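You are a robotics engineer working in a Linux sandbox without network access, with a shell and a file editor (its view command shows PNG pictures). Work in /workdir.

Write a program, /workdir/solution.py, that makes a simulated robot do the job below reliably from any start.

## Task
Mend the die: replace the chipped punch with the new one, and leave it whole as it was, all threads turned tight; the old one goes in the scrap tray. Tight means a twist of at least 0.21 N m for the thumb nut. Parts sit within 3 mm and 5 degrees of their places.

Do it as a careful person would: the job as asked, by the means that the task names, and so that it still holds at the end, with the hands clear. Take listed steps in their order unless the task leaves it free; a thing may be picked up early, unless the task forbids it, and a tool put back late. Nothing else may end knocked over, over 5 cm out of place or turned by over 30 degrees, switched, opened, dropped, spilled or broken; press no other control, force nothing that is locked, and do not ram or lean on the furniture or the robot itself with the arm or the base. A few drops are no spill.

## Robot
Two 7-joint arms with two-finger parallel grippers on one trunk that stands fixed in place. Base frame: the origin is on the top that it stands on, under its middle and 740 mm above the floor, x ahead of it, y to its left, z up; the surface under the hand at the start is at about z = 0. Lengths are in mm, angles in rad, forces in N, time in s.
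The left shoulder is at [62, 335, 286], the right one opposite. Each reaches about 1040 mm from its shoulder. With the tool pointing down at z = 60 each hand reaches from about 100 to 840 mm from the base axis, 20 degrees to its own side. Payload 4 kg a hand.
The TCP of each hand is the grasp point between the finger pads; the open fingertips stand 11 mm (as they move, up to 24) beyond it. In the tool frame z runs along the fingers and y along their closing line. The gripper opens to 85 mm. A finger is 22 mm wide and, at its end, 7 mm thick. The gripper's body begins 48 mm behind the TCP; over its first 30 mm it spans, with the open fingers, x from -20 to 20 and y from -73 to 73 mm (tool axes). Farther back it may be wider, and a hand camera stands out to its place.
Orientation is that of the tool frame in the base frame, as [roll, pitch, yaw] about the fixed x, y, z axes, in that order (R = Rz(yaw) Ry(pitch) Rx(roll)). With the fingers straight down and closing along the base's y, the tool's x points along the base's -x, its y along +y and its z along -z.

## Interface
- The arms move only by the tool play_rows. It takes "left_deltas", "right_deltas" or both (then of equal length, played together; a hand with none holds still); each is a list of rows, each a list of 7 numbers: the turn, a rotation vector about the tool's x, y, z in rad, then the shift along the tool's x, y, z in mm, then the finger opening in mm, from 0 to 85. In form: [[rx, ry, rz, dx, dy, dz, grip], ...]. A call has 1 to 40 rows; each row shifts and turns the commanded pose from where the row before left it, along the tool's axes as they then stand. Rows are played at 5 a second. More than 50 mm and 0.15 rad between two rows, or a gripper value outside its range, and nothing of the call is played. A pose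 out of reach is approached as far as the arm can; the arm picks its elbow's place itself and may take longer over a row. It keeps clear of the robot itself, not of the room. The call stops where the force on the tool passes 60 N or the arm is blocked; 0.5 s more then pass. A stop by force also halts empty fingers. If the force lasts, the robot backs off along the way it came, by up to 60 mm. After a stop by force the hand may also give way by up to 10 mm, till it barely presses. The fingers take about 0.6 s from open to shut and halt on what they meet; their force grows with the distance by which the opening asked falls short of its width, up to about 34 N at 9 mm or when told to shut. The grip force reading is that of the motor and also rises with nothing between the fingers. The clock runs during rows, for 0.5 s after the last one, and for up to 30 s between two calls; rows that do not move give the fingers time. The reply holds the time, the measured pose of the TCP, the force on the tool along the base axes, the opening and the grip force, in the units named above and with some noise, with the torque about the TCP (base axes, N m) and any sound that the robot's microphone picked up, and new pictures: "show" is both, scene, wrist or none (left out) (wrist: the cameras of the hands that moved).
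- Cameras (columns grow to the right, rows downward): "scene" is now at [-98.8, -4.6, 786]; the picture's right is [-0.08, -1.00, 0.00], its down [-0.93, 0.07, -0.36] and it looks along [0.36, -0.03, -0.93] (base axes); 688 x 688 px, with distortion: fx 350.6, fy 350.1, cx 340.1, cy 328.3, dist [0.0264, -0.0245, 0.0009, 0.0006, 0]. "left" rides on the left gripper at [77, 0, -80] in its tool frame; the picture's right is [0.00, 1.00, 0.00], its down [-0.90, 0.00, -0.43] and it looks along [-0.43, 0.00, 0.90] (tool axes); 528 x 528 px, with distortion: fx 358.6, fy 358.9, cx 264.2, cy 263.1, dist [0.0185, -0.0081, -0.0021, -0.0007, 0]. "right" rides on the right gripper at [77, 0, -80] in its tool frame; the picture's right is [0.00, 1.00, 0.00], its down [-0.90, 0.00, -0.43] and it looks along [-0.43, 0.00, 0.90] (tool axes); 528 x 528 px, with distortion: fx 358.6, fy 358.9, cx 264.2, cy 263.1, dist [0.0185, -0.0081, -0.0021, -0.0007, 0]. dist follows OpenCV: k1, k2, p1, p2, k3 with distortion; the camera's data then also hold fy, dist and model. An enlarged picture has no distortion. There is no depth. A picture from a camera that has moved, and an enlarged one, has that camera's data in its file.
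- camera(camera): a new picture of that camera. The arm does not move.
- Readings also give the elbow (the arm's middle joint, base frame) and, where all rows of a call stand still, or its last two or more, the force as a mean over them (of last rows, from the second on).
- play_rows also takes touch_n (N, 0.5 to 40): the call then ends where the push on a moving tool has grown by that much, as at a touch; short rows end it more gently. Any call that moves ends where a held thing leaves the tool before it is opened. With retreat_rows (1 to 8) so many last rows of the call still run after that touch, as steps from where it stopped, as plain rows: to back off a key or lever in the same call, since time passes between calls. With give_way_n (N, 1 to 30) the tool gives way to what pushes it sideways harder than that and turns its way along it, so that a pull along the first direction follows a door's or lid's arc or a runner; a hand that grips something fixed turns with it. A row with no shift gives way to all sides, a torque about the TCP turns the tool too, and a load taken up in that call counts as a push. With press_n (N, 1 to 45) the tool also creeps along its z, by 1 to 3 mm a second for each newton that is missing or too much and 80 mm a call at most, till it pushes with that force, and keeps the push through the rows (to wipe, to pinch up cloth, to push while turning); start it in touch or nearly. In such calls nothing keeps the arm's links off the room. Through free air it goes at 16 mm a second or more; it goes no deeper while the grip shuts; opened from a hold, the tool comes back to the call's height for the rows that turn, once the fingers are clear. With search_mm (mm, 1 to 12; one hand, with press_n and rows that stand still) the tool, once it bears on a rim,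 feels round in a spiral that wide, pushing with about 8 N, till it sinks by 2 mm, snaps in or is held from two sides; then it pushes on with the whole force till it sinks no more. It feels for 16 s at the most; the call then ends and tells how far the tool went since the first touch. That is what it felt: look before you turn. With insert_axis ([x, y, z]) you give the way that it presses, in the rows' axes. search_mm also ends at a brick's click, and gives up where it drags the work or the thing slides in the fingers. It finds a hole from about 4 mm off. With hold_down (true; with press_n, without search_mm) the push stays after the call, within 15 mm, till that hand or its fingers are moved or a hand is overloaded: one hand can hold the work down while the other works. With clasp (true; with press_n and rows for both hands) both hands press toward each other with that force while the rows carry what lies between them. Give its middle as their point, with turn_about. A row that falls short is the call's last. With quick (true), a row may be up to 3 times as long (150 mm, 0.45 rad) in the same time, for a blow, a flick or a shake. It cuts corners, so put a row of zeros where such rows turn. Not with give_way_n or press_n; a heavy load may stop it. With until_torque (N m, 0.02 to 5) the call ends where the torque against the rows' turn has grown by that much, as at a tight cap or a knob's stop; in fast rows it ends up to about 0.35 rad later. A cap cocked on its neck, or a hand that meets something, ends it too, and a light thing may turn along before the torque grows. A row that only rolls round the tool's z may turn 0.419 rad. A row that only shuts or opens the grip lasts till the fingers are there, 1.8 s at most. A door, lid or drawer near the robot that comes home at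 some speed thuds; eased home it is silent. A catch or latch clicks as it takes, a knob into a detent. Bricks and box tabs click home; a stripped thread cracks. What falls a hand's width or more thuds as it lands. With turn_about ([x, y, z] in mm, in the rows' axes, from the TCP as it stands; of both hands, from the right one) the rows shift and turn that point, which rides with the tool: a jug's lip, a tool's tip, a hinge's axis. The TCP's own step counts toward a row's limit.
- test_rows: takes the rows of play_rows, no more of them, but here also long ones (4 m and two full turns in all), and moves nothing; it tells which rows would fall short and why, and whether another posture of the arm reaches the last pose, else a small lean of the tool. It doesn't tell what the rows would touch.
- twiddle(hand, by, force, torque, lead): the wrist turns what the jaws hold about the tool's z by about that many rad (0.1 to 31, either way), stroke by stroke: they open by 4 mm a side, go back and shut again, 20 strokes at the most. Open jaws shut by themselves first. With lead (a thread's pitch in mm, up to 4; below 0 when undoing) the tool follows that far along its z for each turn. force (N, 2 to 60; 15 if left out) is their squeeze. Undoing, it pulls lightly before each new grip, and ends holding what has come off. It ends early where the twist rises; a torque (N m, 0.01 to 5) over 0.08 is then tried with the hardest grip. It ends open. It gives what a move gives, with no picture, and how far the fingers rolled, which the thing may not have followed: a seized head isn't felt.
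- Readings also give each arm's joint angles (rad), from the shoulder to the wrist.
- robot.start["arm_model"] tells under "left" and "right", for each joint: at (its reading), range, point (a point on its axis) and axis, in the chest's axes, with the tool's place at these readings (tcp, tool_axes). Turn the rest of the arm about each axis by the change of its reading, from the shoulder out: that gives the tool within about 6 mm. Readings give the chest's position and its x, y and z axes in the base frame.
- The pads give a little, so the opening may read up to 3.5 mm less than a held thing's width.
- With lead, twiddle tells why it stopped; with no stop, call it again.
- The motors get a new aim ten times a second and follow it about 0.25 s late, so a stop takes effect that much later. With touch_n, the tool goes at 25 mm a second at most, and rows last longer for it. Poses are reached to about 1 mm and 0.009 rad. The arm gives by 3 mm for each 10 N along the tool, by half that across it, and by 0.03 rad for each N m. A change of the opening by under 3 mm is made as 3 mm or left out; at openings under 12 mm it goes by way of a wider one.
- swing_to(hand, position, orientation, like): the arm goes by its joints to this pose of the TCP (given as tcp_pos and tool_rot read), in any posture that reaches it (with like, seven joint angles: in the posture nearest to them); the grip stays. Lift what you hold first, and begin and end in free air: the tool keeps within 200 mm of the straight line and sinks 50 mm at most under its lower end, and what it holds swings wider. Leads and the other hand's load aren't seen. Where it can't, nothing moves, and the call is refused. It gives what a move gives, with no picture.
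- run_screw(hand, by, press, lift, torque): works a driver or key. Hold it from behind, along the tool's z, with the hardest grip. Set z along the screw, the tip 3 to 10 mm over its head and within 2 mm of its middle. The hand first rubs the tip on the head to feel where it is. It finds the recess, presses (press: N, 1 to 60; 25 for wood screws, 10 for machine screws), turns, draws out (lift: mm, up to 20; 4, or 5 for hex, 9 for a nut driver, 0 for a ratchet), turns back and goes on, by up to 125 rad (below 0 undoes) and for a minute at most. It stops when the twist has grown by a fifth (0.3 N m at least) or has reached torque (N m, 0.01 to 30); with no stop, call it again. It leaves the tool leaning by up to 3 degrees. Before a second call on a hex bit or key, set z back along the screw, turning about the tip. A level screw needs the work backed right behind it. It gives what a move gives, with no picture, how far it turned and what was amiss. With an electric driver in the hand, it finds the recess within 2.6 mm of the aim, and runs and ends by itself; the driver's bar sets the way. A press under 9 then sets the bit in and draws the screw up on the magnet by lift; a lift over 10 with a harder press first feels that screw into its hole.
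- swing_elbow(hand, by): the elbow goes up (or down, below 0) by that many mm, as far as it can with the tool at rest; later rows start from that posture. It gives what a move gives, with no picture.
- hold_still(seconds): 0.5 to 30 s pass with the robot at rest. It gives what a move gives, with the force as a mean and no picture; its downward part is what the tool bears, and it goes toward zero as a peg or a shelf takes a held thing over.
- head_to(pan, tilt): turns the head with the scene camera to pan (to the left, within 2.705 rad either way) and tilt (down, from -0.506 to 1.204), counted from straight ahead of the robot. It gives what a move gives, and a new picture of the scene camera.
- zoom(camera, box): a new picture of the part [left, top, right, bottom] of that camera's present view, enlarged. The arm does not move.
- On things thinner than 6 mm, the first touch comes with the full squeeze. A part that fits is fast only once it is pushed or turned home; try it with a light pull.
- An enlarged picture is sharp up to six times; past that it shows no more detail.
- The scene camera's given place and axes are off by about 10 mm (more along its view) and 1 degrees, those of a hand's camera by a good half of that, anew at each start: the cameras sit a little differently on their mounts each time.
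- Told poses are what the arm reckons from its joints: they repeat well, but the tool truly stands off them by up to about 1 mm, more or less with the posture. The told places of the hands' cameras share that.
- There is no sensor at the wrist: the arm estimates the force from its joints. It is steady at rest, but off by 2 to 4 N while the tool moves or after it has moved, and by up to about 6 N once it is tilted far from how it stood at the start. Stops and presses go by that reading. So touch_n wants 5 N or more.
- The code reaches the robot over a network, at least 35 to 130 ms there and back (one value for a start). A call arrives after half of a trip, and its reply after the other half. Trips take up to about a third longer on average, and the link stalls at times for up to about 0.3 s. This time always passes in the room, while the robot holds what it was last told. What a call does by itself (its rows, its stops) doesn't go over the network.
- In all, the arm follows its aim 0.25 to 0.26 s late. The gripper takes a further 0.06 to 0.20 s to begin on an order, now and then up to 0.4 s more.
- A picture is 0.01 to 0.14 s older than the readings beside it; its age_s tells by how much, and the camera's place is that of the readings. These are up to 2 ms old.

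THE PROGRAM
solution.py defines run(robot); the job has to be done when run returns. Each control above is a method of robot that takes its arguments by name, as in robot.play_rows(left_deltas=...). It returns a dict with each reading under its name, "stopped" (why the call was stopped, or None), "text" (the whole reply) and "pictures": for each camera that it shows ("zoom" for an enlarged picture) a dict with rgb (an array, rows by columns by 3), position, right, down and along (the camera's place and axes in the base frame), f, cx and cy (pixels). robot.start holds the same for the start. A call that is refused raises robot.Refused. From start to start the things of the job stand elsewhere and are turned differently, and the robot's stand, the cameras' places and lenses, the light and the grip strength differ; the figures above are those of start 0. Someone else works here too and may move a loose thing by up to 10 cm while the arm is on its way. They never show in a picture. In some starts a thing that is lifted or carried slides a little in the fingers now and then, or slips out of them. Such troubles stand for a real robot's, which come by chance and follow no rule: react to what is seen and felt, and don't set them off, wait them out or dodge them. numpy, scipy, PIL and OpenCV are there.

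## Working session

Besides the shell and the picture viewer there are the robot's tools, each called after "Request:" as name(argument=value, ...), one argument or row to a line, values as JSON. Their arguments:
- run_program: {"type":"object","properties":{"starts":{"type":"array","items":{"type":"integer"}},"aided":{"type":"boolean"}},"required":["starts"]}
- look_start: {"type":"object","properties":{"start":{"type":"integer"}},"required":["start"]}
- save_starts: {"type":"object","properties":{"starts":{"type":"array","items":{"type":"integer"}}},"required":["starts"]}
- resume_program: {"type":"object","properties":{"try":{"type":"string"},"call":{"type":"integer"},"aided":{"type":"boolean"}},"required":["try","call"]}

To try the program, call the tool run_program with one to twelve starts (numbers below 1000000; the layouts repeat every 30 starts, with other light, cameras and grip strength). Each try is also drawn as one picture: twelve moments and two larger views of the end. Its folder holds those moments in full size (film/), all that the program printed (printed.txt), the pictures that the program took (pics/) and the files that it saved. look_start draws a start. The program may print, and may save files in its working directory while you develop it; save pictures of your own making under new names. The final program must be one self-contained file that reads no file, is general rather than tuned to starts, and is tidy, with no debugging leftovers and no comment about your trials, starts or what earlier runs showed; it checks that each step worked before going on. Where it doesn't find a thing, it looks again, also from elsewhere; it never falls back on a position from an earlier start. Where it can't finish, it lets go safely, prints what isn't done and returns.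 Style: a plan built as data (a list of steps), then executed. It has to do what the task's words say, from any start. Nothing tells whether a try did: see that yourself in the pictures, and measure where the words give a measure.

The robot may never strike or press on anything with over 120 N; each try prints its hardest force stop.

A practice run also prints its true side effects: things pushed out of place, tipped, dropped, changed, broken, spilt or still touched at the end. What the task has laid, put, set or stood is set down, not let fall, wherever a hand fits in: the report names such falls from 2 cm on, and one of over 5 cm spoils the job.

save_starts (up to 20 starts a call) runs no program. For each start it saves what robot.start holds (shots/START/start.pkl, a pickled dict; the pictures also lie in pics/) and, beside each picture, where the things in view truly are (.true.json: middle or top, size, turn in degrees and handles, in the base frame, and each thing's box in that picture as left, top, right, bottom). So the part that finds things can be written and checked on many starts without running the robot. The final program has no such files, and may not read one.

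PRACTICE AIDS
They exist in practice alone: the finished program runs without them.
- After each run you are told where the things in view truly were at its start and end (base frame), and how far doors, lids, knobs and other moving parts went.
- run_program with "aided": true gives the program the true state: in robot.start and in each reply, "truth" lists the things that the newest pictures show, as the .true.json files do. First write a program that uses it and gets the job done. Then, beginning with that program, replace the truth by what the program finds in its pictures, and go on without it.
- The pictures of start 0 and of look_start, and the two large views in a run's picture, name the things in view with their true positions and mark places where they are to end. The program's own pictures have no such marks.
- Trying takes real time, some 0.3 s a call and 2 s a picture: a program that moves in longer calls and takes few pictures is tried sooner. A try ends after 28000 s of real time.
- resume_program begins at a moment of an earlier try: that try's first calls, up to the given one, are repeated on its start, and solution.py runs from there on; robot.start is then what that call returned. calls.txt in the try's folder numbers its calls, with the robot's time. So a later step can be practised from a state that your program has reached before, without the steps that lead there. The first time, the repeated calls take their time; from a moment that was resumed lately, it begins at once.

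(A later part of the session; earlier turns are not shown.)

```bash
cd /workdir; cat src/a_base.py src/d_arm.py
```

```text
"""Mend a die: swap its chipped punch for the new one and put it together again.

The things of the job are modelled as stacks of simple solids.  The same models are matched to
the pictures, tell what hides what, and are the obstacles round which the arms' paths are planned.
Lengths are in mm, angles in rad, and poses are 4 x 4 matrices in the base frame.
"""
import itertools
from collections import Counter
from dataclasses import dataclass

import cv2
import numpy as np
from numpy.linalg import inv, norm
from scipy.spatial.transform import Rotation


class Mishap(Exception):
    """Something did not go as planned; the step may be tried again."""


class NoWay(Mishap):
    """An arm cannot get where it should."""


# --------------------------------------------------------------------------------------- poses

EAST, NORTH, UP = np.eye(3)
DOWNWARD = np.column_stack([NORTH, EAST, -UP])      # a tool that points down, at heading 0
HEADINGS = np.arange(24) * np.pi / 12


def turn(vector):
    """The rotation matrices of rotation vectors."""
    vector = np.array(vector, float)
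    return Rotation.from_rotvec(vector.reshape(-1, 3)).as_matrix().reshape(vector.shape + (3,))


def turn_of(axes):
    """The rotation vectors of rotation matrices."""
    return Rotation.from_matrix(np.array(axes).reshape(-1, 3, 3)).as_rotvec().reshape(axes.shape[:-1])


def pose(position=(0, 0, 0), axes=np.eye(3)):
    position = np.asarray(position, float)
    result = np.zeros(np.broadcast_shapes(position.shape[:-1], axes.shape[:-2]) + (4, 4))
    result[..., :3, :3], result[..., :3, 3], result[..., 3, 3] = axes, position, 1
    return result


def spun(angle, axis=UP):
    return pose(axes=turn(np.multiply.outer(angle, axis)))


def pointing(headings, lean=0.):
    """The axes of a tool that points down but for a lean about its closing line."""
    return turn(np.multiply.outer(headings, UP)) @ DOWNWARD @ turn(np.multiply.outer(lean, NORTH))


def raised(frame, height):
    return pose(np.multiply.outer(height, UP)) @ frame


def placed(frame, points):
    """Points given in a frame, as seen from outside it."""
    return points @ np.swapaxes(frame[..., :3, :3], -1, -2) + frame[..., None, :3, 3]


def nudge(frame, change):
    """The motion that shifts and turns by the six numbers of change, in the axes of frame."""
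    return frame @ pose(change[..., :3], turn(change[..., 3:])) @ inv(frame)


def unit(vectors):
    return vectors / np.maximum(norm(vectors, axis=-1, keepdims=True), 1e-9)


def bearing(vectors):
    return np.arctan2(vectors[..., 1], vectors[..., 0])


def heading(frame):
    """The bearing of a frame's y axis: a tool's closing line, or the way across a plate."""
    return bearing(frame[..., :3, 1])


def wrapped(angle, period=2 * np.pi):
    return (angle + period / 2) % period - period / 2


def grid(*axes):
    return np.stack(np.meshgrid(*axes, indexing='ij'), -1).reshape(-1, len(axes))


def ranked(options, costs):
    """The options whose cost is finite, the cheapest first."""
    return options[np.argsort(costs, kind='stable')[:np.isfinite(costs).sum()]]


# -------------------------------------------------------------------------------------- things

@dataclass(frozen=True)
class Solid:
    """An upright box, or a cylinder where it has no width, in the frame of its thing."""
    length: float
    width: float
    bottom: float
    top: float
    colour: str = ''        # of its top face; a solid without one is not looked for
    x: float = 0
    y: float = 0
    bevel: float = 0        # by this much the top face is smaller all round
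    holes: tuple = ()       # (x, diameter) of each hole in the top face
    flanks: bool = False    # the outline of a cylinder's side is looked for as well

    @property
    def thick(self):
        """Whether it is more than an outline."""
        return self.top - self.bottom > 1

    def distance(self, points):
        x, y = np.abs(points[..., 0] - self.x), np.abs(points[..., 1] - self.y)
        z = np.maximum(self.bottom - points[..., 2], points[..., 2] - self.top)
        if self.width:
            beyond = np.stack([x - self.length / 2, y - self.width / 2, z])
        else:
            beyond = np.stack([np.hypot(x, y) - self.length / 2, z])
        return norm(np.maximum(beyond, 0), axis=0) + np.minimum(beyond.max(0), 0)

    def crosses(self, points, eye):
        """Whether the solid stands between each point and the eye."""
        start = points - [self.x, self.y, (self.top + self.bottom) / 2]
        way = eye - points + 1e-9
        half = np.array([self.length, self.width or self.length, self.top - self.bottom]) / 2
        ends = np.stack([(-half - start) / way, (half - start) / way])
        enter, leave = np.maximum(ends.min(0).max(-1), 0), np.minimum(ends.max(0).min(-1), 1)
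        if self.width:
            return enter < leave
        nearest = -(start * way)[:, :2].sum(-1) / (way * way)[:, :2].sum(-1)
        passing = start + np.clip(nearest, enter, leave)[:, None] * way
        return (enter < leave) & (norm(passing[:, :2], axis=-1) < half[0])

    def patch(self, up):
        """Points on the side that is turned up, well within its edges."""
        if self.width:
            points = grid(np.linspace(-.44, .44, 9) * self.length, np.linspace(-.37, .37, 4) * self.width, [0])
        elif up[2] > .7:
            points = .3 * self.length * circle(0)[::3]
        else:
            return self.length / 2 * unit(up * (1, 1, 0)) + np.linspace(self.bottom + 3, self.top - 3, 7)[:, None] * UP
        for x, diameter in self.holes:
            points = points[norm(points - x * EAST, axis=-1) > diameter / 2 + 4]
        return points + (self.x, self.y, self.top)

    def contours(self, eye):
        """Its edges, each as points, their tangents, a point on the inner side and a colour."""
        centre = np.array([self.x, self.y, self.top])
        a, b = self.length / 2 - self.bevel, self.width / 2 - self.bevel
        if self.width:
            for along, across, reach, offset in ((EAST, NORTH, a, b), (NORTH, EAST, b, a)) if eye[2] > self.top else ():
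                steps = np.linspace(5 - reach, reach - 5, int(np.clip(reach / 2.5, 4, 32)))[:, None]
                for side in (-offset, offset):
                    yield centre + steps * along + side * across, along, centre, self.colour
        else:
            radial = circle(a)
            yield centre + a * radial, np.cross(UP, radial), centre - UP, self.colour
        for x, diameter in self.holes:
            radial, middle = circle(diameter / 2), centre + x * EAST
            yield middle + diameter / 2 * radial, np.cross(UP, radial), middle + diameter * radial, self.colour
        if self.flanks:
            axis = centre - np.arange(2, self.top - self.bottom - 1, 1.5)[:, None] * UP
            side = unit(np.cross(UP, eye - centre)) * self.length / 2
            for sign in (-1, 1):
                yield axis + sign * side, UP, axis, 'other'
            radial, foot = circle(self.length / 2), centre + (self.bottom - self.top) * UP
            yield foot + self.length / 2 * radial, np.cross(UP, radial), foot + 3 * UP, 'other'


def circle(radius):
    angles = np.linspace(0, 2 * np.pi, int(np.clip(4 * radius, 20, 48)), endpoint=False)
    return np.column_stack([np.cos(angles), np.sin(angles), 0 * angles])


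def rod(diameter, bottom, top, colour='', **details):
    return Solid(diameter, 0, bottom, top, colour, **details)


POST_X, PITCH, THREAD = 52, 1.25, 7.5       # the posts' places; their thread's pitch and length
NUT_HOME = 98                               # the height of a nut's foot when it is screwed down
POST_HOLES = ((-POST_X, 14.5), (POST_X, 14.5))
DIE = (Solid(160, 96, 0, 20, 'dark', bevel=.4), Solid(126, 40, 20, 60),
       Solid(136, 44, 60, 70, 'steel', holes=((0, 11.2),)),
       *(rod(14, 70, 84, 'steel', x=x, bevel=.9) for x in (-22, 22)),
       *(rod(13, 70, 93, x=x) for x in (-POST_X, POST_X)),
       *(rod(8, 93, 115, 'steel', x=x, bevel=.9) for x in (-POST_X, POST_X)))
BACKING_PLATE = (Solid(136, 44, 0, 18, 'blue', holes=POST_HOLES),)
SHANK_PLATE = (Solid(136, 44, 0, 10, 'black', holes=POST_HOLES), rod(18, 10, 36.7, 'steel', bevel=.4))
NUT = (rod(30, 0, 15, 'gold', bevel=.9, holes=((0, 8.7),)),)
PUNCH_STEM = (rod(9, 11, 30, flanks=True), rod(5, 0, 11, flanks=True))
NEW_PUNCH = (rod(14, 30, 44, 'gold', bevel=.9, flanks=True), *PUNCH_STEM)
OLD_PUNCH = (rod(14, 30, 44, 'red', flanks=True), *PUNCH_STEM)
TRAY_FLOOR = 4
TRAY = (Solid(130, 100, 25.9, 26, 'red'), Solid(130, 100, 2.4, 2.5, 'red'), Solid(130, 100, 0, TRAY_FLOOR),
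        *(Solid(130, 5, 0, 26, y=y) for y in (-47.5, 47.5)), *(Solid(5, 100, 0, 26, x=x) for x in (-62.5, 62.5)))
RACK = (Solid(77, 37, 0, 33, 'white', holes=((-20, 10.5), (20, 10.5))), Solid(110, 17, 0, 3))
LEAFLET = (Solid(420, 297, -4, 0, 'other'), Solid(420, 230, -50, 0, y=-33))
MAST = (rod(94, 0, 46), rod(50, 46, 88), Solid(177, 46, 86, 118, x=-6.5), rod(72, 86, 118, x=-68))
POLE, POLE_FOOT = (rod(38, 0, 720),), pose((5, 0, 102), turn(-.248 * NORTH))
COLUMN = (rod(96, 0, 230), rod(112, 230, 345))

UPRIGHT = np.eye(4)
LEAFLET_STANDING = pose((0, 0, 132.5), turn(1.1 * EAST))
PUNCH_LYING = pose((0, 0, 2.5), turn(1.44 * NORTH))
NUT_ON_RIM = pose((0, 0, 14.7), turn(np.pi / 2 * NORTH))


class Thing:
    """Solids with a pose.  A thing may ride on a carrier: the die, the tray or an arm."""

    def __init__(self, name, solids, where=None, postures=(UPRIGHT,), doubt=0):
        self.name, self.solids, self.body = name, solids, solids[0]
        self.postures = postures        # the ways in which it can rest on a level top
        self.doubt = doubt              # how far it may be from where it is thought to be
        self.carrier, self.found = None, where is not None
        self.local = where if self.found else postures[0]
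        self.extent = max(norm([abs(s.x) + s.length / 2, abs(s.y) + (s.width or s.length) / 2,
                                max(s.top, -s.bottom)]) for s in solids)

    @property
    def known(self):
        return self.found and (self.carrier is None or self.carrier.known)

    @property
    def pose(self):
        return self.local if self.carrier is None else self.carrier.pose @ self.local

    @pose.setter
    def pose(self, where):
        self.local = where if self.carrier is None else inv(self.carrier.pose) @ where

    @property
    def centre(self):
        """The middle of its first solid, by which it is gripped."""
        return placed(self.pose, np.array([[0, 0, (self.body.top + self.body.bottom) / 2]]))[0]

    @property
    def upright(self):
        return self.pose[2, 2] > .7

    @property
    def breadth(self):
        return self.body.width or self.body.length

    @property
    def round(self):
        """Whether it is the same however it is turned about the vertical."""
        return self.upright and not self.body.width

    def hand_over(self, carrier):
        where, self.carrier = self.pose, carrier
        self.pose = where

    def lose(self):
        self.hand_over(None)
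        self.found = False

    def distance(self, points, within=100):
        local = placed(inv(self.pose), points)
        near = (local ** 2).sum(-1) < (self.extent + within) ** 2
        result, local = np.full(near.shape, float(within)), local[near]
        result[near] = np.min([solid.distance(local) for solid in self.solids if solid.thick], axis=0)
        return result

    def hides(self, points, eye):
        back = inv(self.pose)
        points, eye = placed(back, points), placed(back, eye[None])[0]
        return np.any([solid.crosses(points, eye) for solid in self.solids if solid.thick], axis=0)


class Part(Thing):
    """A thing that the hands move.

    Its seat is where it comes to rest when it is put on the die, in the die's frame, and its entry
    is how far above that it is still clear of the die.
    """

    def __init__(self, name, solids, seat, entry, postures=(UPRIGHT,)):
        super().__init__(name, solids, postures=postures)
        self.seat, self.entry = pose(seat), entry
        self.opening = self.breadth + 13

    def grasps(self, lean, headings=HEADINGS):
        """The poses of a tool that grips it with this lean, with the fingertips just above its foot."""
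        if self.body.width:
            headings = heading(self.pose) + np.array([0, np.pi])
        elif not self.upright:
            headings = bearing(self.pose[:3, 2]) + np.array([-np.pi / 2, np.pi / 2])
        height = self.body.top - self.body.bottom if self.upright else 14
        depth, sine = height / 2 - (2.1 if self.body.width else 1.6), np.sin(lean)
        depth = min(depth, (depth - (11 - 10 * abs(sine)) * abs(sine)) / np.cos(lean))
        return pose(self.centre, pointing(headings, lean)) @ pose((10 * sine, 0, depth - fingertip(self.breadth)))

    def grasp_like(self, tool, lean=0.):
        """Its grasp with this lean whose heading is nearest to that of the tool."""
        grasps = self.grasps(lean, heading(tool)[None])
        return grasps[np.argmin(np.abs(wrapped(heading(grasps) - heading(tool))))]

    def turnings(self, where):
        """The poses that are as good as this one."""
        return where @ spun(HEADINGS) if where[2, 2] > .7 and not self.body.width else where[None]

    def balls(self):
        """Balls in its own frame that roughly fill it."""
        if self.body.width:
            return np.array([(x, y, 9, 11) for x in np.linspace(-60, 60, 7) for y in (-13, 13)])
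        if self.body.flanks:
            return np.array([(0, 0, z, 6) for z in (6, 17, 28, 38)])
        return np.column_stack([8 * circle(0)[::4] + 7.5 * UP, np.full(5, 7.5)])


def fingertip(gap):
    """How far the fingertips stand beyond the TCP at this opening."""
    return np.interp(gap, [0, 14, 30, 44, 60, 85], [24.3, 24.4, 23.8, 22.2, 19.3, 11])


# ---------------------------------------------------------------------------------------- arms

ELBOW_UP = np.array([0, .4, 0, 1.6, 0, 1.1, 0])     # a posture with the tool down and the elbow over the arm
LEVELS = (0, 170, 210, 270, 340, 420)               # the heights at which a hand may cross the bench
HOP = np.array([.8, .8, .8, .8, .8, .8, 1.6])       # the most that each joint turns in one swing
MARGINS = np.array([.1, .03, .1, .03, .1, .03, .15])  # what each joint keeps from its ends
TRIAL = .28                                         # the roll over which a twist is felt


def hand_balls(gap):
    """Balls (x, y, z, radius) in the tool frame that cover the gripper, its camera and the wrist."""
    tip, half, balls = fingertip(gap), gap / 2, []
    for side in (-1, 1):
        balls += [(x, side * (half + out), tip - 1.5, 1.5) for x in (-10, 10) for out in (1, 6)]
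        balls += [(x, side * (half + 4), tip - back, 4.5) for x in (-7, 0, 7) for back in (4.5, 12, 20)]
        balls += [(x, side * (half + out), tip - back, radius) for x in (-5, 5)
                  for out, back, radius in ((8, 29, 8.5), (15, 39, 10))]
< truncated lines 342-399 >
....toward(angles, goals)
        return angles, error < .004

    def solve(self, goals):
        """The postures with the elbow up that come nearest to the goals, and whether they get there."""
        tool, points, axes = self.forward(ELBOW_UP)
        wrists = goals[..., :3, 3] - norm(points[5] - tool[:3, 3]) * goals[..., :3, 2]
        swing = wrapped(bearing(wrists - points[1]) - bearing(points[5] - points[1]))
        angles = np.zeros(swing.shape + (7,)) + ELBOW_UP
        angles[..., 0] += swing * np.sign(axes[0, 2])
        angles[..., 6] += (heading(goals) - heading(tool) - swing) * np.sign(axes[6, 2])
        angles, reached = self.reach(angles, goals, 12)
        return wrapped(angles), reached

    def trail(self, angles, path):
        """The postures in which the arm follows a path from this one, as far as it can."""
        postures = []
        for goal in path:
            angles, reached = self.reach(angles, goal, 3)
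            if not reached:
                break
            postures.append(angles)
        return np.reshape(postures, (-1, 7))

    def aloft(self, bearings, radius):
        """Poses of a tool that points down, high over the bench at these bearings from the shoulder."""
        places = self.shoulder + radius * (turn(np.outer(bearings, UP)) @ EAST) + 100 * UP
        return pose(places, pointing(bearings - np.pi / 2))

    def hops(self, first, last, radius):
        """Postures that lead from first to last in short swings: directly, or round the shoulder at this radius."""
        corners = np.array([first, last])
        if radius:
            between = self.solve(self.aloft(bearing(self.forward(corners)[1][:, 5] - self.shoulder), radius))[0]
            between[:, 6] = corners[:, 6]
            corners = np.array([first, *between, last])
        legs = [np.linspace(a, b, int(np.max(np.abs(b - a) / HOP)) + 2)[1:] for a, b in zip(corners, corners[1:])]
        return np.vstack([first, *legs])

    def balls(self, angles, carried):
        """Balls that cover the arm's links and what is given in the tool's frame."""
        tool, points, _ = self.forward(angles)
        shoulder, elbow, wrist = (points[..., joint, None, :] for joint in (1, 3, 5))
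        centres = np.concatenate([shoulder + (elbow - shoulder) * np.linspace(0, 1, 9)[:, None],
                                  elbow + (wrist - elbow) * np.linspace(0, 1, 7)[1:, None]], -2)
        links = np.concatenate([centres, np.full(centres.shape[:-1] + (1,), 54.)], -1)
        return np.concatenate([links, balls_at(tool, carried)], -2)

    def slack(self, angles):
        """How far each joint is from its ends, and the elbow and the wrist from being straight, beyond a margin."""
        spare = np.minimum(angles - self.limits[:, 0], self.limits[:, 1] - angles)
        return np.concatenate([spare - MARGINS, angles[..., [3, 5]] - .3], -1)

    def strain(self, angles, start):
        """A cost for having little slack; it is infinite with none, unless there was no more at the start."""
        slack = self.slack(angles)
        cost = 100 * np.maximum(.22 - slack[..., :7], 0).sum(-1) + 60 * np.maximum(.5 - slack[..., 7:].min(-1), 0)
        return np.where((slack > np.minimum(self.slack(start) - .05, 0)).all(-1), cost, np.inf)


def clearances(balls, obstacles):
    """The distance of each ball, but for those at the shoulder, from the bench and from each obstacle."""
    centres, radii = balls[..., 3:, :3], balls[..., 3:, 3]
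    gaps = [centres[..., 2]] + [thing.distance(centres) - thing.doubt for thing in obstacles]
    return np.stack([gap - radii for gap in gaps], -2)


def line(start, end, pace=30):
    """The poses that lead straight from start to end, one for each row."""
    way, twist = (end - start)[:3, 3], turn_of(start[:3, :3].T @ end[:3, :3])
    count = int(max(norm(way) / pace, norm(twist) / .13)) + 1
    share = np.arange(1, count + 1)[:, None] / count
    return pose(start[:3, 3] + share * way, start[:3, :3] @ turn(share * twist))


class Link:
    """The robot's controls, and its newest readings."""

    def __init__(self, robot):
        self.robot, self.readings = robot, dict(robot.start)

    def call(self, control, **arguments):
        try:
            reply = getattr(self.robot, control)(**arguments)
        except self.robot.Refused as refusal:
            raise NoWay(f'{control} was refused: {refusal}') from None
        self.readings.update(reply)
        return reply


class Arm:
    """One arm with its gripper and its camera."""
    known = True

    def __init__(self, link, name):
        self.link, self.name = link, name
        self.chain = Chain(link.readings['arm_model'][name], link.readings['chest position'])
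        self.camera = Camera(name, link.readings['pictures'][name], 15, self)
        self.upper_arm = Thing('upper arm', (rod(126, 345, 700),), pose(self.chain.shoulder * (1, 1, 0)))    # at rest
        self.grip = self.opening = 85.
        self.load, self.resting = None, False

    def reading(self, what):
        return np.array(self.link.readings[f'{self.name}_{what}'], float)

    @property
    def pose(self):
        return pose(self.reading('tcp_pos'), Rotation.from_euler('xyz', self.reading('tool_rot')).as_matrix())

    @property
    def angles(self):
        return self.reading('joint angles')

    def carried(self):
        """The balls of the hand and of what it holds, in the tool's frame."""
        hand = hand_balls(self.reading('finger_gap'))
        return np.vstack([hand, balls_at(self.load.local, self.load.balls())]) if self.load else hand

    def balls(self):
        links = self.chain.balls(self.angles, np.zeros((0, 4)))
        return np.vstack([links, balls_at(self.pose, hand_balls(self.reading('finger_gap')))])

    def shape(self):
        """The arm as obstacles to the other one."""
        tool, points, _ = self.chain.forward(self.angles)
        things = [Thing('hand', (rod(220, -190, 30), rod(110, -360, -190)), tool, doubt=10)]
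        for start, end in (points[[1, 3]], points[[3, 5]]):
            along = unit(end - start)
            side = unit(np.cross(along, EAST + .1 * NORTH))
            frame = pose(start, np.column_stack([side, np.cross(along, side), along]))
            things.append(Thing('link', (rod(116, 30, norm(end - start) + 50),), frame, doubt=5))
        return things

    # Planning

    def hazard(self, postures, carried, obstacles, least=0.):
        """A cost for each posture that grows near obstacles; it is infinite within the least distance."""
        cost = self.chain.strain(postures, self.angles)
        able = np.isfinite(cost)
        gaps = clearances(self.chain.balls(postures[able], carried), obstacles)
        nearest, crowding = gaps.min(-1), np.clip(5 - gaps, 0, 5).sum((-1, -2)) / 3
        nearness = (np.clip(25 - nearest, 0, 25) ** 2).sum(-1) / 25
        cost[able] += np.where((nearest > least).all(-1), nearness + crowding, np.inf)
        return cost

    def leeway(self, carried, obstacles):
        """The least distances to keep from here on: none, or a little less than the arm has already."""
        return np.minimum(clearances(self.chain.balls(self.angles, carried), obstacles).min(-1) - 1.5, 0)

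    def rate(self, goals, carried, obstacles):
        """The cost of standing at each goal; it is infinite where that cannot be."""
        postures, reached = self.chain.solve(goals)
        cost = np.full(len(goals), np.inf)
        cost[reached] = self.hazard(postures[reached], carried, obstacles) + 2 * np.abs(postures[reached, 6])
        return cost

    def blind(self, goals, points, obstacles):
        """For each goal, whether something would stand between the hand's camera and the point."""
        eyes = (goals @ self.camera.mount)[:, :3, 3]
        return np.any([thing.hides(eyes, points) for thing in obstacles], axis=0)

    def route(self, goal, obstacles):
        """The best way to the goal: a pose to rise to, postures to swing through, a pose to descend from."""
        start, carried, chain = self.pose, self.carried(), self.chain
        least, options = self.leeway(carried, obstacles), []
        for radii in ((None,), (170, 250, 340, 450)):
            for level in sorted({max(level, min(start[2, 3], goal[2, 3])) for level in LEVELS}):
                out, over = (raised(end, max(level - end[2, 3], 0)) for end in (start, goal))
                up, down = line(start, out, 20), np.concatenate([[over], line(over, goal, 20)])
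                rise, fall = chain.trail(self.angles, up), chain.trail(chain.solve(over)[0], down)
                for radius in radii if len(rise) == len(up) and len(fall) == len(down) else ():
                    hops = chain.hops(rise[-1], fall[0], radius)
                    postures = np.vstack([rise, *np.linspace(hops[:-1], hops[1:], 16, axis=1), fall])
                    times = .01 + np.abs(np.diff(postures, axis=0)).max(-1)
                    cost = times @ (3 + self.hazard(postures[1:], carried, obstacles, least))
                    if np.isfinite(cost):
                        options.append((cost, out, hops[1:-1], over))
            if options and min(option[0] for option in options) < 40:
                break
        if not options:
            raise NoWay(f'the {self.name} arm finds no way there')
        return min(options, key=lambda option: option[0])[1:]

    def rows(self, path):
        """The rows that lead along the path; what rounding takes from one is made up in the next."""
        rows, reached = [], self.pose
        for goal in path:
            step = inv(reached) @ goal
            twist, shift = np.round(turn_of(step[:3, :3]), 3), np.round(step[:3, 3], 1)
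            reached = reached @ pose(shift, turn(twist))
            rows.append([*twist.tolist(), *shift.tolist(), self.grip])
        return rows

    def accepts(self, path):
        """Whether the robot itself finds that it can follow the path."""
        chosen = np.unique(np.linspace(0, len(path) - 1, 40).round().astype(int))
        reply = self.link.call('test_rows', **{f'{self.name}_deltas': self.rows(path[chosen])})
        return 'fall short' not in reply['text']

    def free_roll(self, way, carried, obstacles):
        """How far the tool can roll about its axis from here, this way round (1 or -1)."""
        path = self.pose @ spun(way * np.arange(1, 66) / 10)
        costs = self.hazard(self.chain.trail(self.angles, path), carried, obstacles, self.leeway(carried, obstacles))
        count = np.argmax(np.append(np.isinf(costs), True))
        while count > 0 and not self.accepts(path[:count]):
            count = max(count - 3, 0)
        return count / 10

    # Moving

    def play(self, rows, **options):
        """Play any number of rows.  Returns why they were stopped, if they were."""
        self.resting = False
        for first in range(0, len(rows), 40):
            reply = self.link.call('play_rows', **{f'{self.name}_deltas': rows[first:first + 40]}, **options)
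            if reply['stopped']:
                return reply['stopped']
        return None

    def still(self, count=1):
        return [[0, 0, 0, 0, 0, 0, self.grip]] * count

    def follow(self, path):
        stopped = self.play(self.rows(path) + self.still())
        if stopped:
            raise Mishap(f'the {self.name} arm was stopped: {stopped}')

    def move(self, goal, pace=20):
        self.follow(line(self.pose, goal, pace))

    def approach(self, goal):
        """Go straight to the goal, ready to stop at a touch."""
        if self.play(self.rows(line(self.pose, goal, 5)), touch_n=12):
            raise Mishap(f'the {self.name} hand met something')

    def align(self, goal):
        """Go to a goal nearby and trim until the arm reports itself there."""
        for _ in range(4):
            self.move(goal)
            off = inv(self.pose) @ goal
            if norm(off[:2, 3]) < .45 and abs(off[2, 3]) < .7 and norm(turn_of(off[:3, :3])) < .008:
                return

    def feel(self, height, force, pace=2.):
        """Go straight up or down by this height, slowly, unless the tool meets that force first."""
        return self.play(self.rows(line(self.pose, raised(self.pose, height), pace)), touch_n=force)

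    def lift(self, height, force, pace):
        """Whether the hand rises by this height against less than that force.  A stretched arm may just bend."""
        goal = self.pose[2, 3] + height
        return not self.feel(height, force, pace) and self.pose[2, 3] > goal - 4.5

    def swing(self, goal, posture):
        self.resting = False
        reply = self.link.call('swing_to', hand=self.name, position=goal[:3, 3].tolist(), like=posture.tolist(),
                               orientation=Rotation.from_matrix(goal[:3, :3]).as_euler('xyz').tolist())
        if reply['stopped']:
            raise Mishap(f'the {self.name} arm was stopped: {reply["stopped"]}')

    def travel(self, goals, obstacles, ends):
        """Go through free air to the first goal from which the hand can go on to its end; tell which it is."""
        for number, (goal, end) in enumerate(zip(goals[:6], ends)):
            try:
                out, hops, over = self.route(goal, obstacles)
                if out[2, 3] > self.pose[2, 3] + 2:
                    self.move(out, pace=30)
                for posture in hops:
                    self.swing(self.chain.forward(posture)[0], posture)
                self.swing(over, self.chain.solve(over)[0])
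            except NoWay:
                continue
            if self.accepts(np.concatenate([line(over, goal), line(goal, end)])):
                if over[2, 3] > goal[2, 3] + 2:
                    self.move(goal, pace=30)
                return number
        raise NoWay(f'the {self.name} arm finds no way there')

    def open(self, gap):
        self.grip = self.opening = float(gap)
        self.play(self.still(1))

    def torques(self):
        """The torque about the tool's axis along a short roll, with the friction of the arm's own joints in it."""
        torques = []
        for _ in range(4):
            self.roll(TRIAL / 4, pace=TRIAL / 7, rest=0)
            torques.append(self.reading('ft_torque')[2])
        return torques

    def shut(self, part):
        self.grip = 0.
        self.play(self.still(1))
        self.play(self.still(2))
        if not self.grips(part):
            raise Mishap(f'the fingers did not close on the {part.name}')

    def grips(self, part):
        return -5 < self.reading('finger_gap') - part.breadth < 3

    def roll(self, angle, rise=0., pace=.2, rest=1, **options):
        """Roll about the tool's axis while drawing back along it."""
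        count = int(abs(angle) / pace) + 1
        marks = np.round(np.linspace(0, -rise, count + 1), 1)
        rows = [[0, 0, angle / count, 0, 0, float(step), self.grip] for step in np.diff(marks).round(1)]
        return self.play(rows + self.still(rest), **options)
```

```bash
cd /workdir; sed -n 18,82p src/d_arm.py
```

```text
        balls += [(x, side * (half + out), tip - back, radius) for x in (-5, 5)
                  for out, back, radius in ((8, 29, 8.5), (15, 39, 10))]
        balls += [(0, side * (half + 19), tip - 53, 16), (0, side * (half / 2 + 36), -50, 18),
                  (0, side * 47, -72, 23), (0, side * (half / 2 + 10), -44, 15), (-36, side * 7, -104, 21)]
    balls += [(58, y, -149, 21) for y in (-29, 0, 29)]
    balls += [(0, 0, -70, 23), (80, 0, -91, 23), (50, 0, -118, 20), (0, 0, -112, 42)]
    return np.array(balls + [(0, 0, z, 47) for z in (-150, -190, -230, -270)])


def hand_on(part):
    """The balls of a hand that shuts on the part or lets go of it."""
    return np.vstack([hand_balls(part.opening), hand_balls(part.breadth)])


def hand_rising(part):
    """The balls of an upright hand on the part, and of the room that it needs to leave upward."""
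    return np.vstack([hand_on(part), hand_on(part) - (0, 0, 50, 0)])


def balls_at(frame, balls):
    centres = placed(frame, balls[:, :3])
    return np.concatenate([centres, np.broadcast_to(balls[:, 3:], centres.shape[:-1] + (1,))], -1)


class Chain:
    """The joints of one arm.  Every method takes many postures at once."""

    def __init__(self, model, chest):
        self.rest_angles, self.limits = np.array(model['at']), np.array(model['range'])
        self.points, self.axes = np.add(model['point'], chest), unit(np.array(model['axis']))
        self.tool = pose(np.add(model['tcp'], chest), turn(turn_of(np.array(model['tool_axes']).T)))
        self.cross = np.cross(np.eye(3), self.axes[:, None])
        self.shoulder = self.points[1]

    def forward(self, angles):
        """The tool's pose, and a point on each joint's axis with the direction of that axis."""
        change = (angles - self.rest_angles)[..., None, None]
        turns = np.eye(3) + np.sin(change) * self.cross + (1 - np.cos(change)) * (self.cross @ self.cross)
        axes, shift, points, directions = np.eye(3), np.zeros(angles.shape[:-1] + (3,)), [], []
        for joint, (point, axis) in enumerate(zip(self.points, self.axes)):
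            points.append(axes @ point + shift)
            axes = axes @ turns[..., joint, :, :]
            directions.append(axes @ axis)
            shift = points[-1] - axes @ point
        return pose(shift, axes) @ self.tool, np.stack(points, -2), np.stack(directions, -2)

    def toward(self, angles, goals):
        """One least-motion step of the joints toward the goals, and how far off the tool was."""
        tool, points, axes = self.forward(angles)
        twist = turn_of(goals[..., :3, :3] @ np.swapaxes(tool[..., :3, :3], -1, -2))
        error = np.concatenate([(goals - tool)[..., :3, 3] / 1000, twist], -1)
        rates = np.concatenate([np.cross(axes, tool[..., None, :3, 3] - points) / 1000, axes], -1)
        step = rates @ np.linalg.solve(np.swapaxes(rates, -1, -2) @ rates + 1e-5 * np.eye(6), error[..., None])
        step = step[..., 0] / np.maximum(1, np.abs(step).max((-1, -2))[..., None] / .4)
        return angles + step, norm(error, axis=-1)

    def reach(self, angles, goals, steps):
        """The postures near these that come nearest to the goals, and whether they get there."""
        for _ in range(steps):
            angles, error = self.toward(angles, goals)
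        return angles, error < .004

    def solve(self, goals):
        """The postures with the elbow up that come nearest to the goals, and whether they get there."""
        tool, points, axes = self.forward(ELBOW_UP)
```

```bash
cd /workdir; cat src/e_shop.py
```

```text
# ------------------------------------------------------------------------------------- looking

SAFE = 145          # at this height a fingertip or a part's foot clears all but the leaflet


def hovers(ends, level):
    """The poses over these from which a hand comes down: safely high or, for want of room, a little behind."""
    return raised(ends, SAFE - level), raised(ends, min(SAFE - level, 60)) @ pose(-30 * UP)


class Shop:
    """The robot at its bench: how it gets about, looks, and finds things."""

    def __init__(self, robot):
        self.link = Link(robot)
        self.arms = [Arm(self.link, name) for name in ('right', 'left')]    # the one at work comes first
        self.head = None
        self.bench = Bench([arm.chain.points[0] * (1, 1, 0) for arm in self.arms])

    # Getting about

    def other(self, arm):
        return self.arms[self.arms[0] is arm]

    def obstacles(self, arm, *ignored):
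        """What is in the arm's way even when the other one rests."""
        loads = [each.load for each in self.arms]
        return self.bench.besides(*ignored, *loads) + self.bench.walls + [self.other(arm).upper_arm]

    def around(self, arm, *ignored):
        """What is in the arm's way just now."""
        return self.obstacles(arm, *ignored) + self.other(arm).shape()

    def travel(self, arm, goals):
        arm.travel(goals, self.around(arm), goals)

    def get_over(self, arm, ends, level):
        """Bring the hand over one of these poses, at which a part's foot is at this level; tell which."""
        above, behind = hovers(ends, level)
        try:
            return arm.travel(above, self.around(arm), ends)
        except NoWay:
            return arm.travel(behind, self.around(arm), ends)

    def rest(self, arm):
        """Take the arm up, and as far out to its own side as there is room."""
        if not arm.resting:
            outward, radii = grid(np.radians(np.arange(-70, 91, 10)), [260, 330]).T
            goals = arm.chain.aloft(outward * np.sign(arm.chain.shoulder[1]), radii[:, None])
            costs = arm.rate(goals, arm.carried(), self.around(arm)) - 30 * outward - radii / 20
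            self.travel(arm, ranked(goals, costs))
            arm.resting = True

    def rest_both(self):
        for arm in self.arms:
            self.rest(arm)

    def engage(self, arm):
        """Make this arm the one at work."""
        self.arms.sort(key=lambda each: each is not arm)
        self.rest(self.arms[1])
        if not arm.camera.calibrated:
            self.calibrate(arm)

    # Looking

    def view(self, camera, point=None, radius=None):
        """What the camera sees: everything, or a ball round a point."""
        box = [0, 0, camera.size, camera.size] if point is None else camera.box(point, radius)
        picture = self.link.call('zoom', camera=camera.name, box=box)['pictures']['zoom']
        return View(picture, camera, np.vstack([arm.balls() for arm in self.arms]))

    def lookouts(self, arm, point, offset=(-10, 0, 165), wanted=None, ignored=()):
        """Poses of the tool that have the point in sight and at this offset, with their costs."""
        headings, leans = grid(HEADINGS, np.radians([0, 20, -20, 40, -40])).T
        goals = pose(point, pointing(headings, leans)) @ pose(np.negative(offset))
        costs = arm.rate(goals, arm.carried(), self.obstacles(arm)) + 80 * np.abs(leans)
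        if wanted is not None:
            costs += 60 * np.abs(wrapped(headings - wanted))
        return goals, np.where(arm.blind(goals, point, self.obstacles(arm, *ignored)), np.inf, costs)

    def look_at(self, point, ignored=()):
        """Bring the camera of one hand over the point, and tell which arm it is."""
        options = [(arm, *self.lookouts(arm, point, ignored=ignored)) for arm in self.arms]
        options.sort(key=lambda option: option[2].min() + 100 * (option[0] is not self.arms[0]))
        for arm, goals, costs in options:
            if np.isfinite(costs).any():
                self.engage(arm)
                try:
                    self.travel(arm, ranked(goals, costs))
                    return arm
                except NoWay:
                    continue
        raise NoWay('neither hand can look there')

    def calibrate(self, arm):
        """Find how the hand's camera truly sits, from four views of the die."""
        bench, die, views, places = self.bench, self.bench.die, [], []
        outward = bearing(die.centre - arm.chain.shoulder) - np.pi / 2
        arm.open(85)
        for swing, offset in ((-2.3, (-10, 40, 170)), (-.8, (-10, -50, 110)), (.8, (-10, 50, 170)), (2.3, (-10, -40, 110))):
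            self.travel(arm, ranked(*self.lookouts(arm, die.centre + 80 * UP, offset, outward + swing, bench.things)))
            views.append(self.view(arm.camera))
            if bench.match(die, views[-1], 30) < MATCH / 2 and not bench.spot(die, views[-1]):
                die.lose()
                raise Mishap('the die is not where it was')
            places.append(die.pose[:2, 3])
        rows = np.vstack([np.hstack([np.eye(2), -view.pose[:2, :3]]) for view in views])
        shifts = np.linalg.lstsq(rows, np.ravel(np.subtract(places, places[-1])), rcond=.1)[0]
        die.pose = pose((*shifts[:2], 0)) @ die.pose
        for view in views:
            view.pose, view.doubt = view.pose @ pose(shifts[2:]), 1
        group = bench.group(die)
        settle(views, group, bench.besides(*group), pose(die.centre), [5, 5, 0, 0, 0, .05],
               (4, 3, 3, 2, 2, *FINE), camera_leeway=[5, 5, 5, .012, .012, .012])
        if min(agreement(view, group, bench.besides(*group)) for view in views) < MATCH:
            raise Mishap(f'the views from the {arm.name} hand do not agree')
        arm.camera.adopt(views[0], doubt=1)
        for view in views:
            bench.refresh(view)
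        die.doubt = 1

    def overlook(self, view):
        """Take from a view of the head's camera the bench and the large things on it."""
        bench = self.bench
        bench.trace(view)
        for thing in (bench.die, bench.leaflet, bench.tray, bench.rack):
            if not thing.known or thing.doubt >= view.doubt:
                bench.spot(thing, view)
        bench.note_free(view)

    def survey(self):
        """Take the arms out of the picture and look over the whole bench."""
        self.rest_both()
        self.overlook(self.view(self.head))

    def look_round(self):
        """Get a first idea of the bench."""
        self.head = Camera('scene', self.link.call('head_to', pan=0, tilt=1.2)['pictures']['scene'], doubt=25)
        self.overlook(self.view(self.head))
        self.survey()

    def take_stock(self):
        """Measure the die from nearby, and set the head's picture of the bench right by it."""
        die = self.bench.die
        self.find(die)
        self.engage(min(self.arms, key=lambda arm: abs(norm((die.centre - arm.chain.shoulder)[:2]) - 440)))
        self.rest_both()
        view, measured = self.view(self.head, die.centre, die.extent + 30), die.pose
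        if self.bench.confirm(die, view):
            view.pose = pose((measured - die.pose)[:3, 3]) @ view.pose
            self.head.adopt(view, doubt=10)
            die.pose, die.doubt = measured, 1
        self.overlook(self.view(self.head))

    def locate(self, arm, thing, colour=None):
        """Measure a thing with the hand's camera.  One that has been moved calls for a new plan."""
        before, doubt = thing.pose, thing.doubt
        view = self.view(arm.camera, thing.centre, thing.extent + 12 + doubt)
        if not self.bench.confirm(thing, view, colour):
            if not self.bench.spot(thing, self.view(arm.camera)):
                thing.lose()
                raise Mishap(f'the {thing.name} is not where it was')
        if norm((thing.pose - before)[:3, 3]) > 12 + doubt or norm((thing.pose - before)[:3, 2]) > .5:
            raise Mishap(f'the {thing.name} has moved')

    def inspect(self, thing):
        """Go and measure a thing, and what stands near it."""
        arm = self.look_at(thing.centre + 15 * UP, self.bench.group(thing))
        self.locate(arm, thing)
        self.bench.refresh(self.view(arm.camera))

    def searches(self, thing):
        """Sets of views in which to look for a thing: from the head, then from the hands all over the bench."""
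        top, last = self.bench.top, thing.centre if thing.doubt else self.bench.die.centre
        if thing.doubt:
            yield from self.sweep([last])
        self.rest_both()
        yield [self.view(self.head, point, 260) for point in tiling(top, 300)]
        points = tiling(top, 200)
        distances = norm((points - last)[:, :2], axis=-1)
        yield from self.sweep(ranked(points, np.where(distances < 500, distances, np.inf)))

    def sweep(self, points):
        for point in points:
            try:
                arm = self.look_at(point * (1, 1, 0) + 40 * UP, self.bench.things)
            except NoWay:
                continue
            view = self.view(arm.camera)
            self.bench.refresh(view)
            yield [view]

    def verify(self, thing):
        """Whether a close look shows the thing where it is thought to be, or leads to it; if not, forget it."""
        for _ in range(3):
            try:
                self.inspect(thing)
                return True
            except Mishap:
                if not thing.known:
                    break
        thing.lose()
        return False

    def find(self, thing):
        """Make sure that it is known where the thing is."""
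        tried = []
        for views in self.searches(thing) if not thing.known else ():
            found = [(*each, view.doubt) for view in views for each in self.bench.candidates(thing, view)]
            for _, where, doubt in sorted(found, key=lambda each: -each[0]):
                if all(np.abs((where - other)[:3, 2:] * (30, 1)).max() > doubt + 5 for other in tried):
                    tried.append(where)
                    self.bench.enter(thing, where, doubt)
                    if self.verify(thing):
                        return
        if not thing.known:
            raise Mishap(f'the {thing.name} is nowhere to be seen')


def tiling(top, spacing):
    """Points that are spread evenly over the bench, about this far apart."""
    sides = top.body.length, top.body.width
    counts = [int(np.ceil(side / spacing)) for side in sides]
    return placed(top.pose, grid(*(side * ((np.arange(count) + .5) / count - .5) for side, count in zip(sides, counts)), [0]))
```

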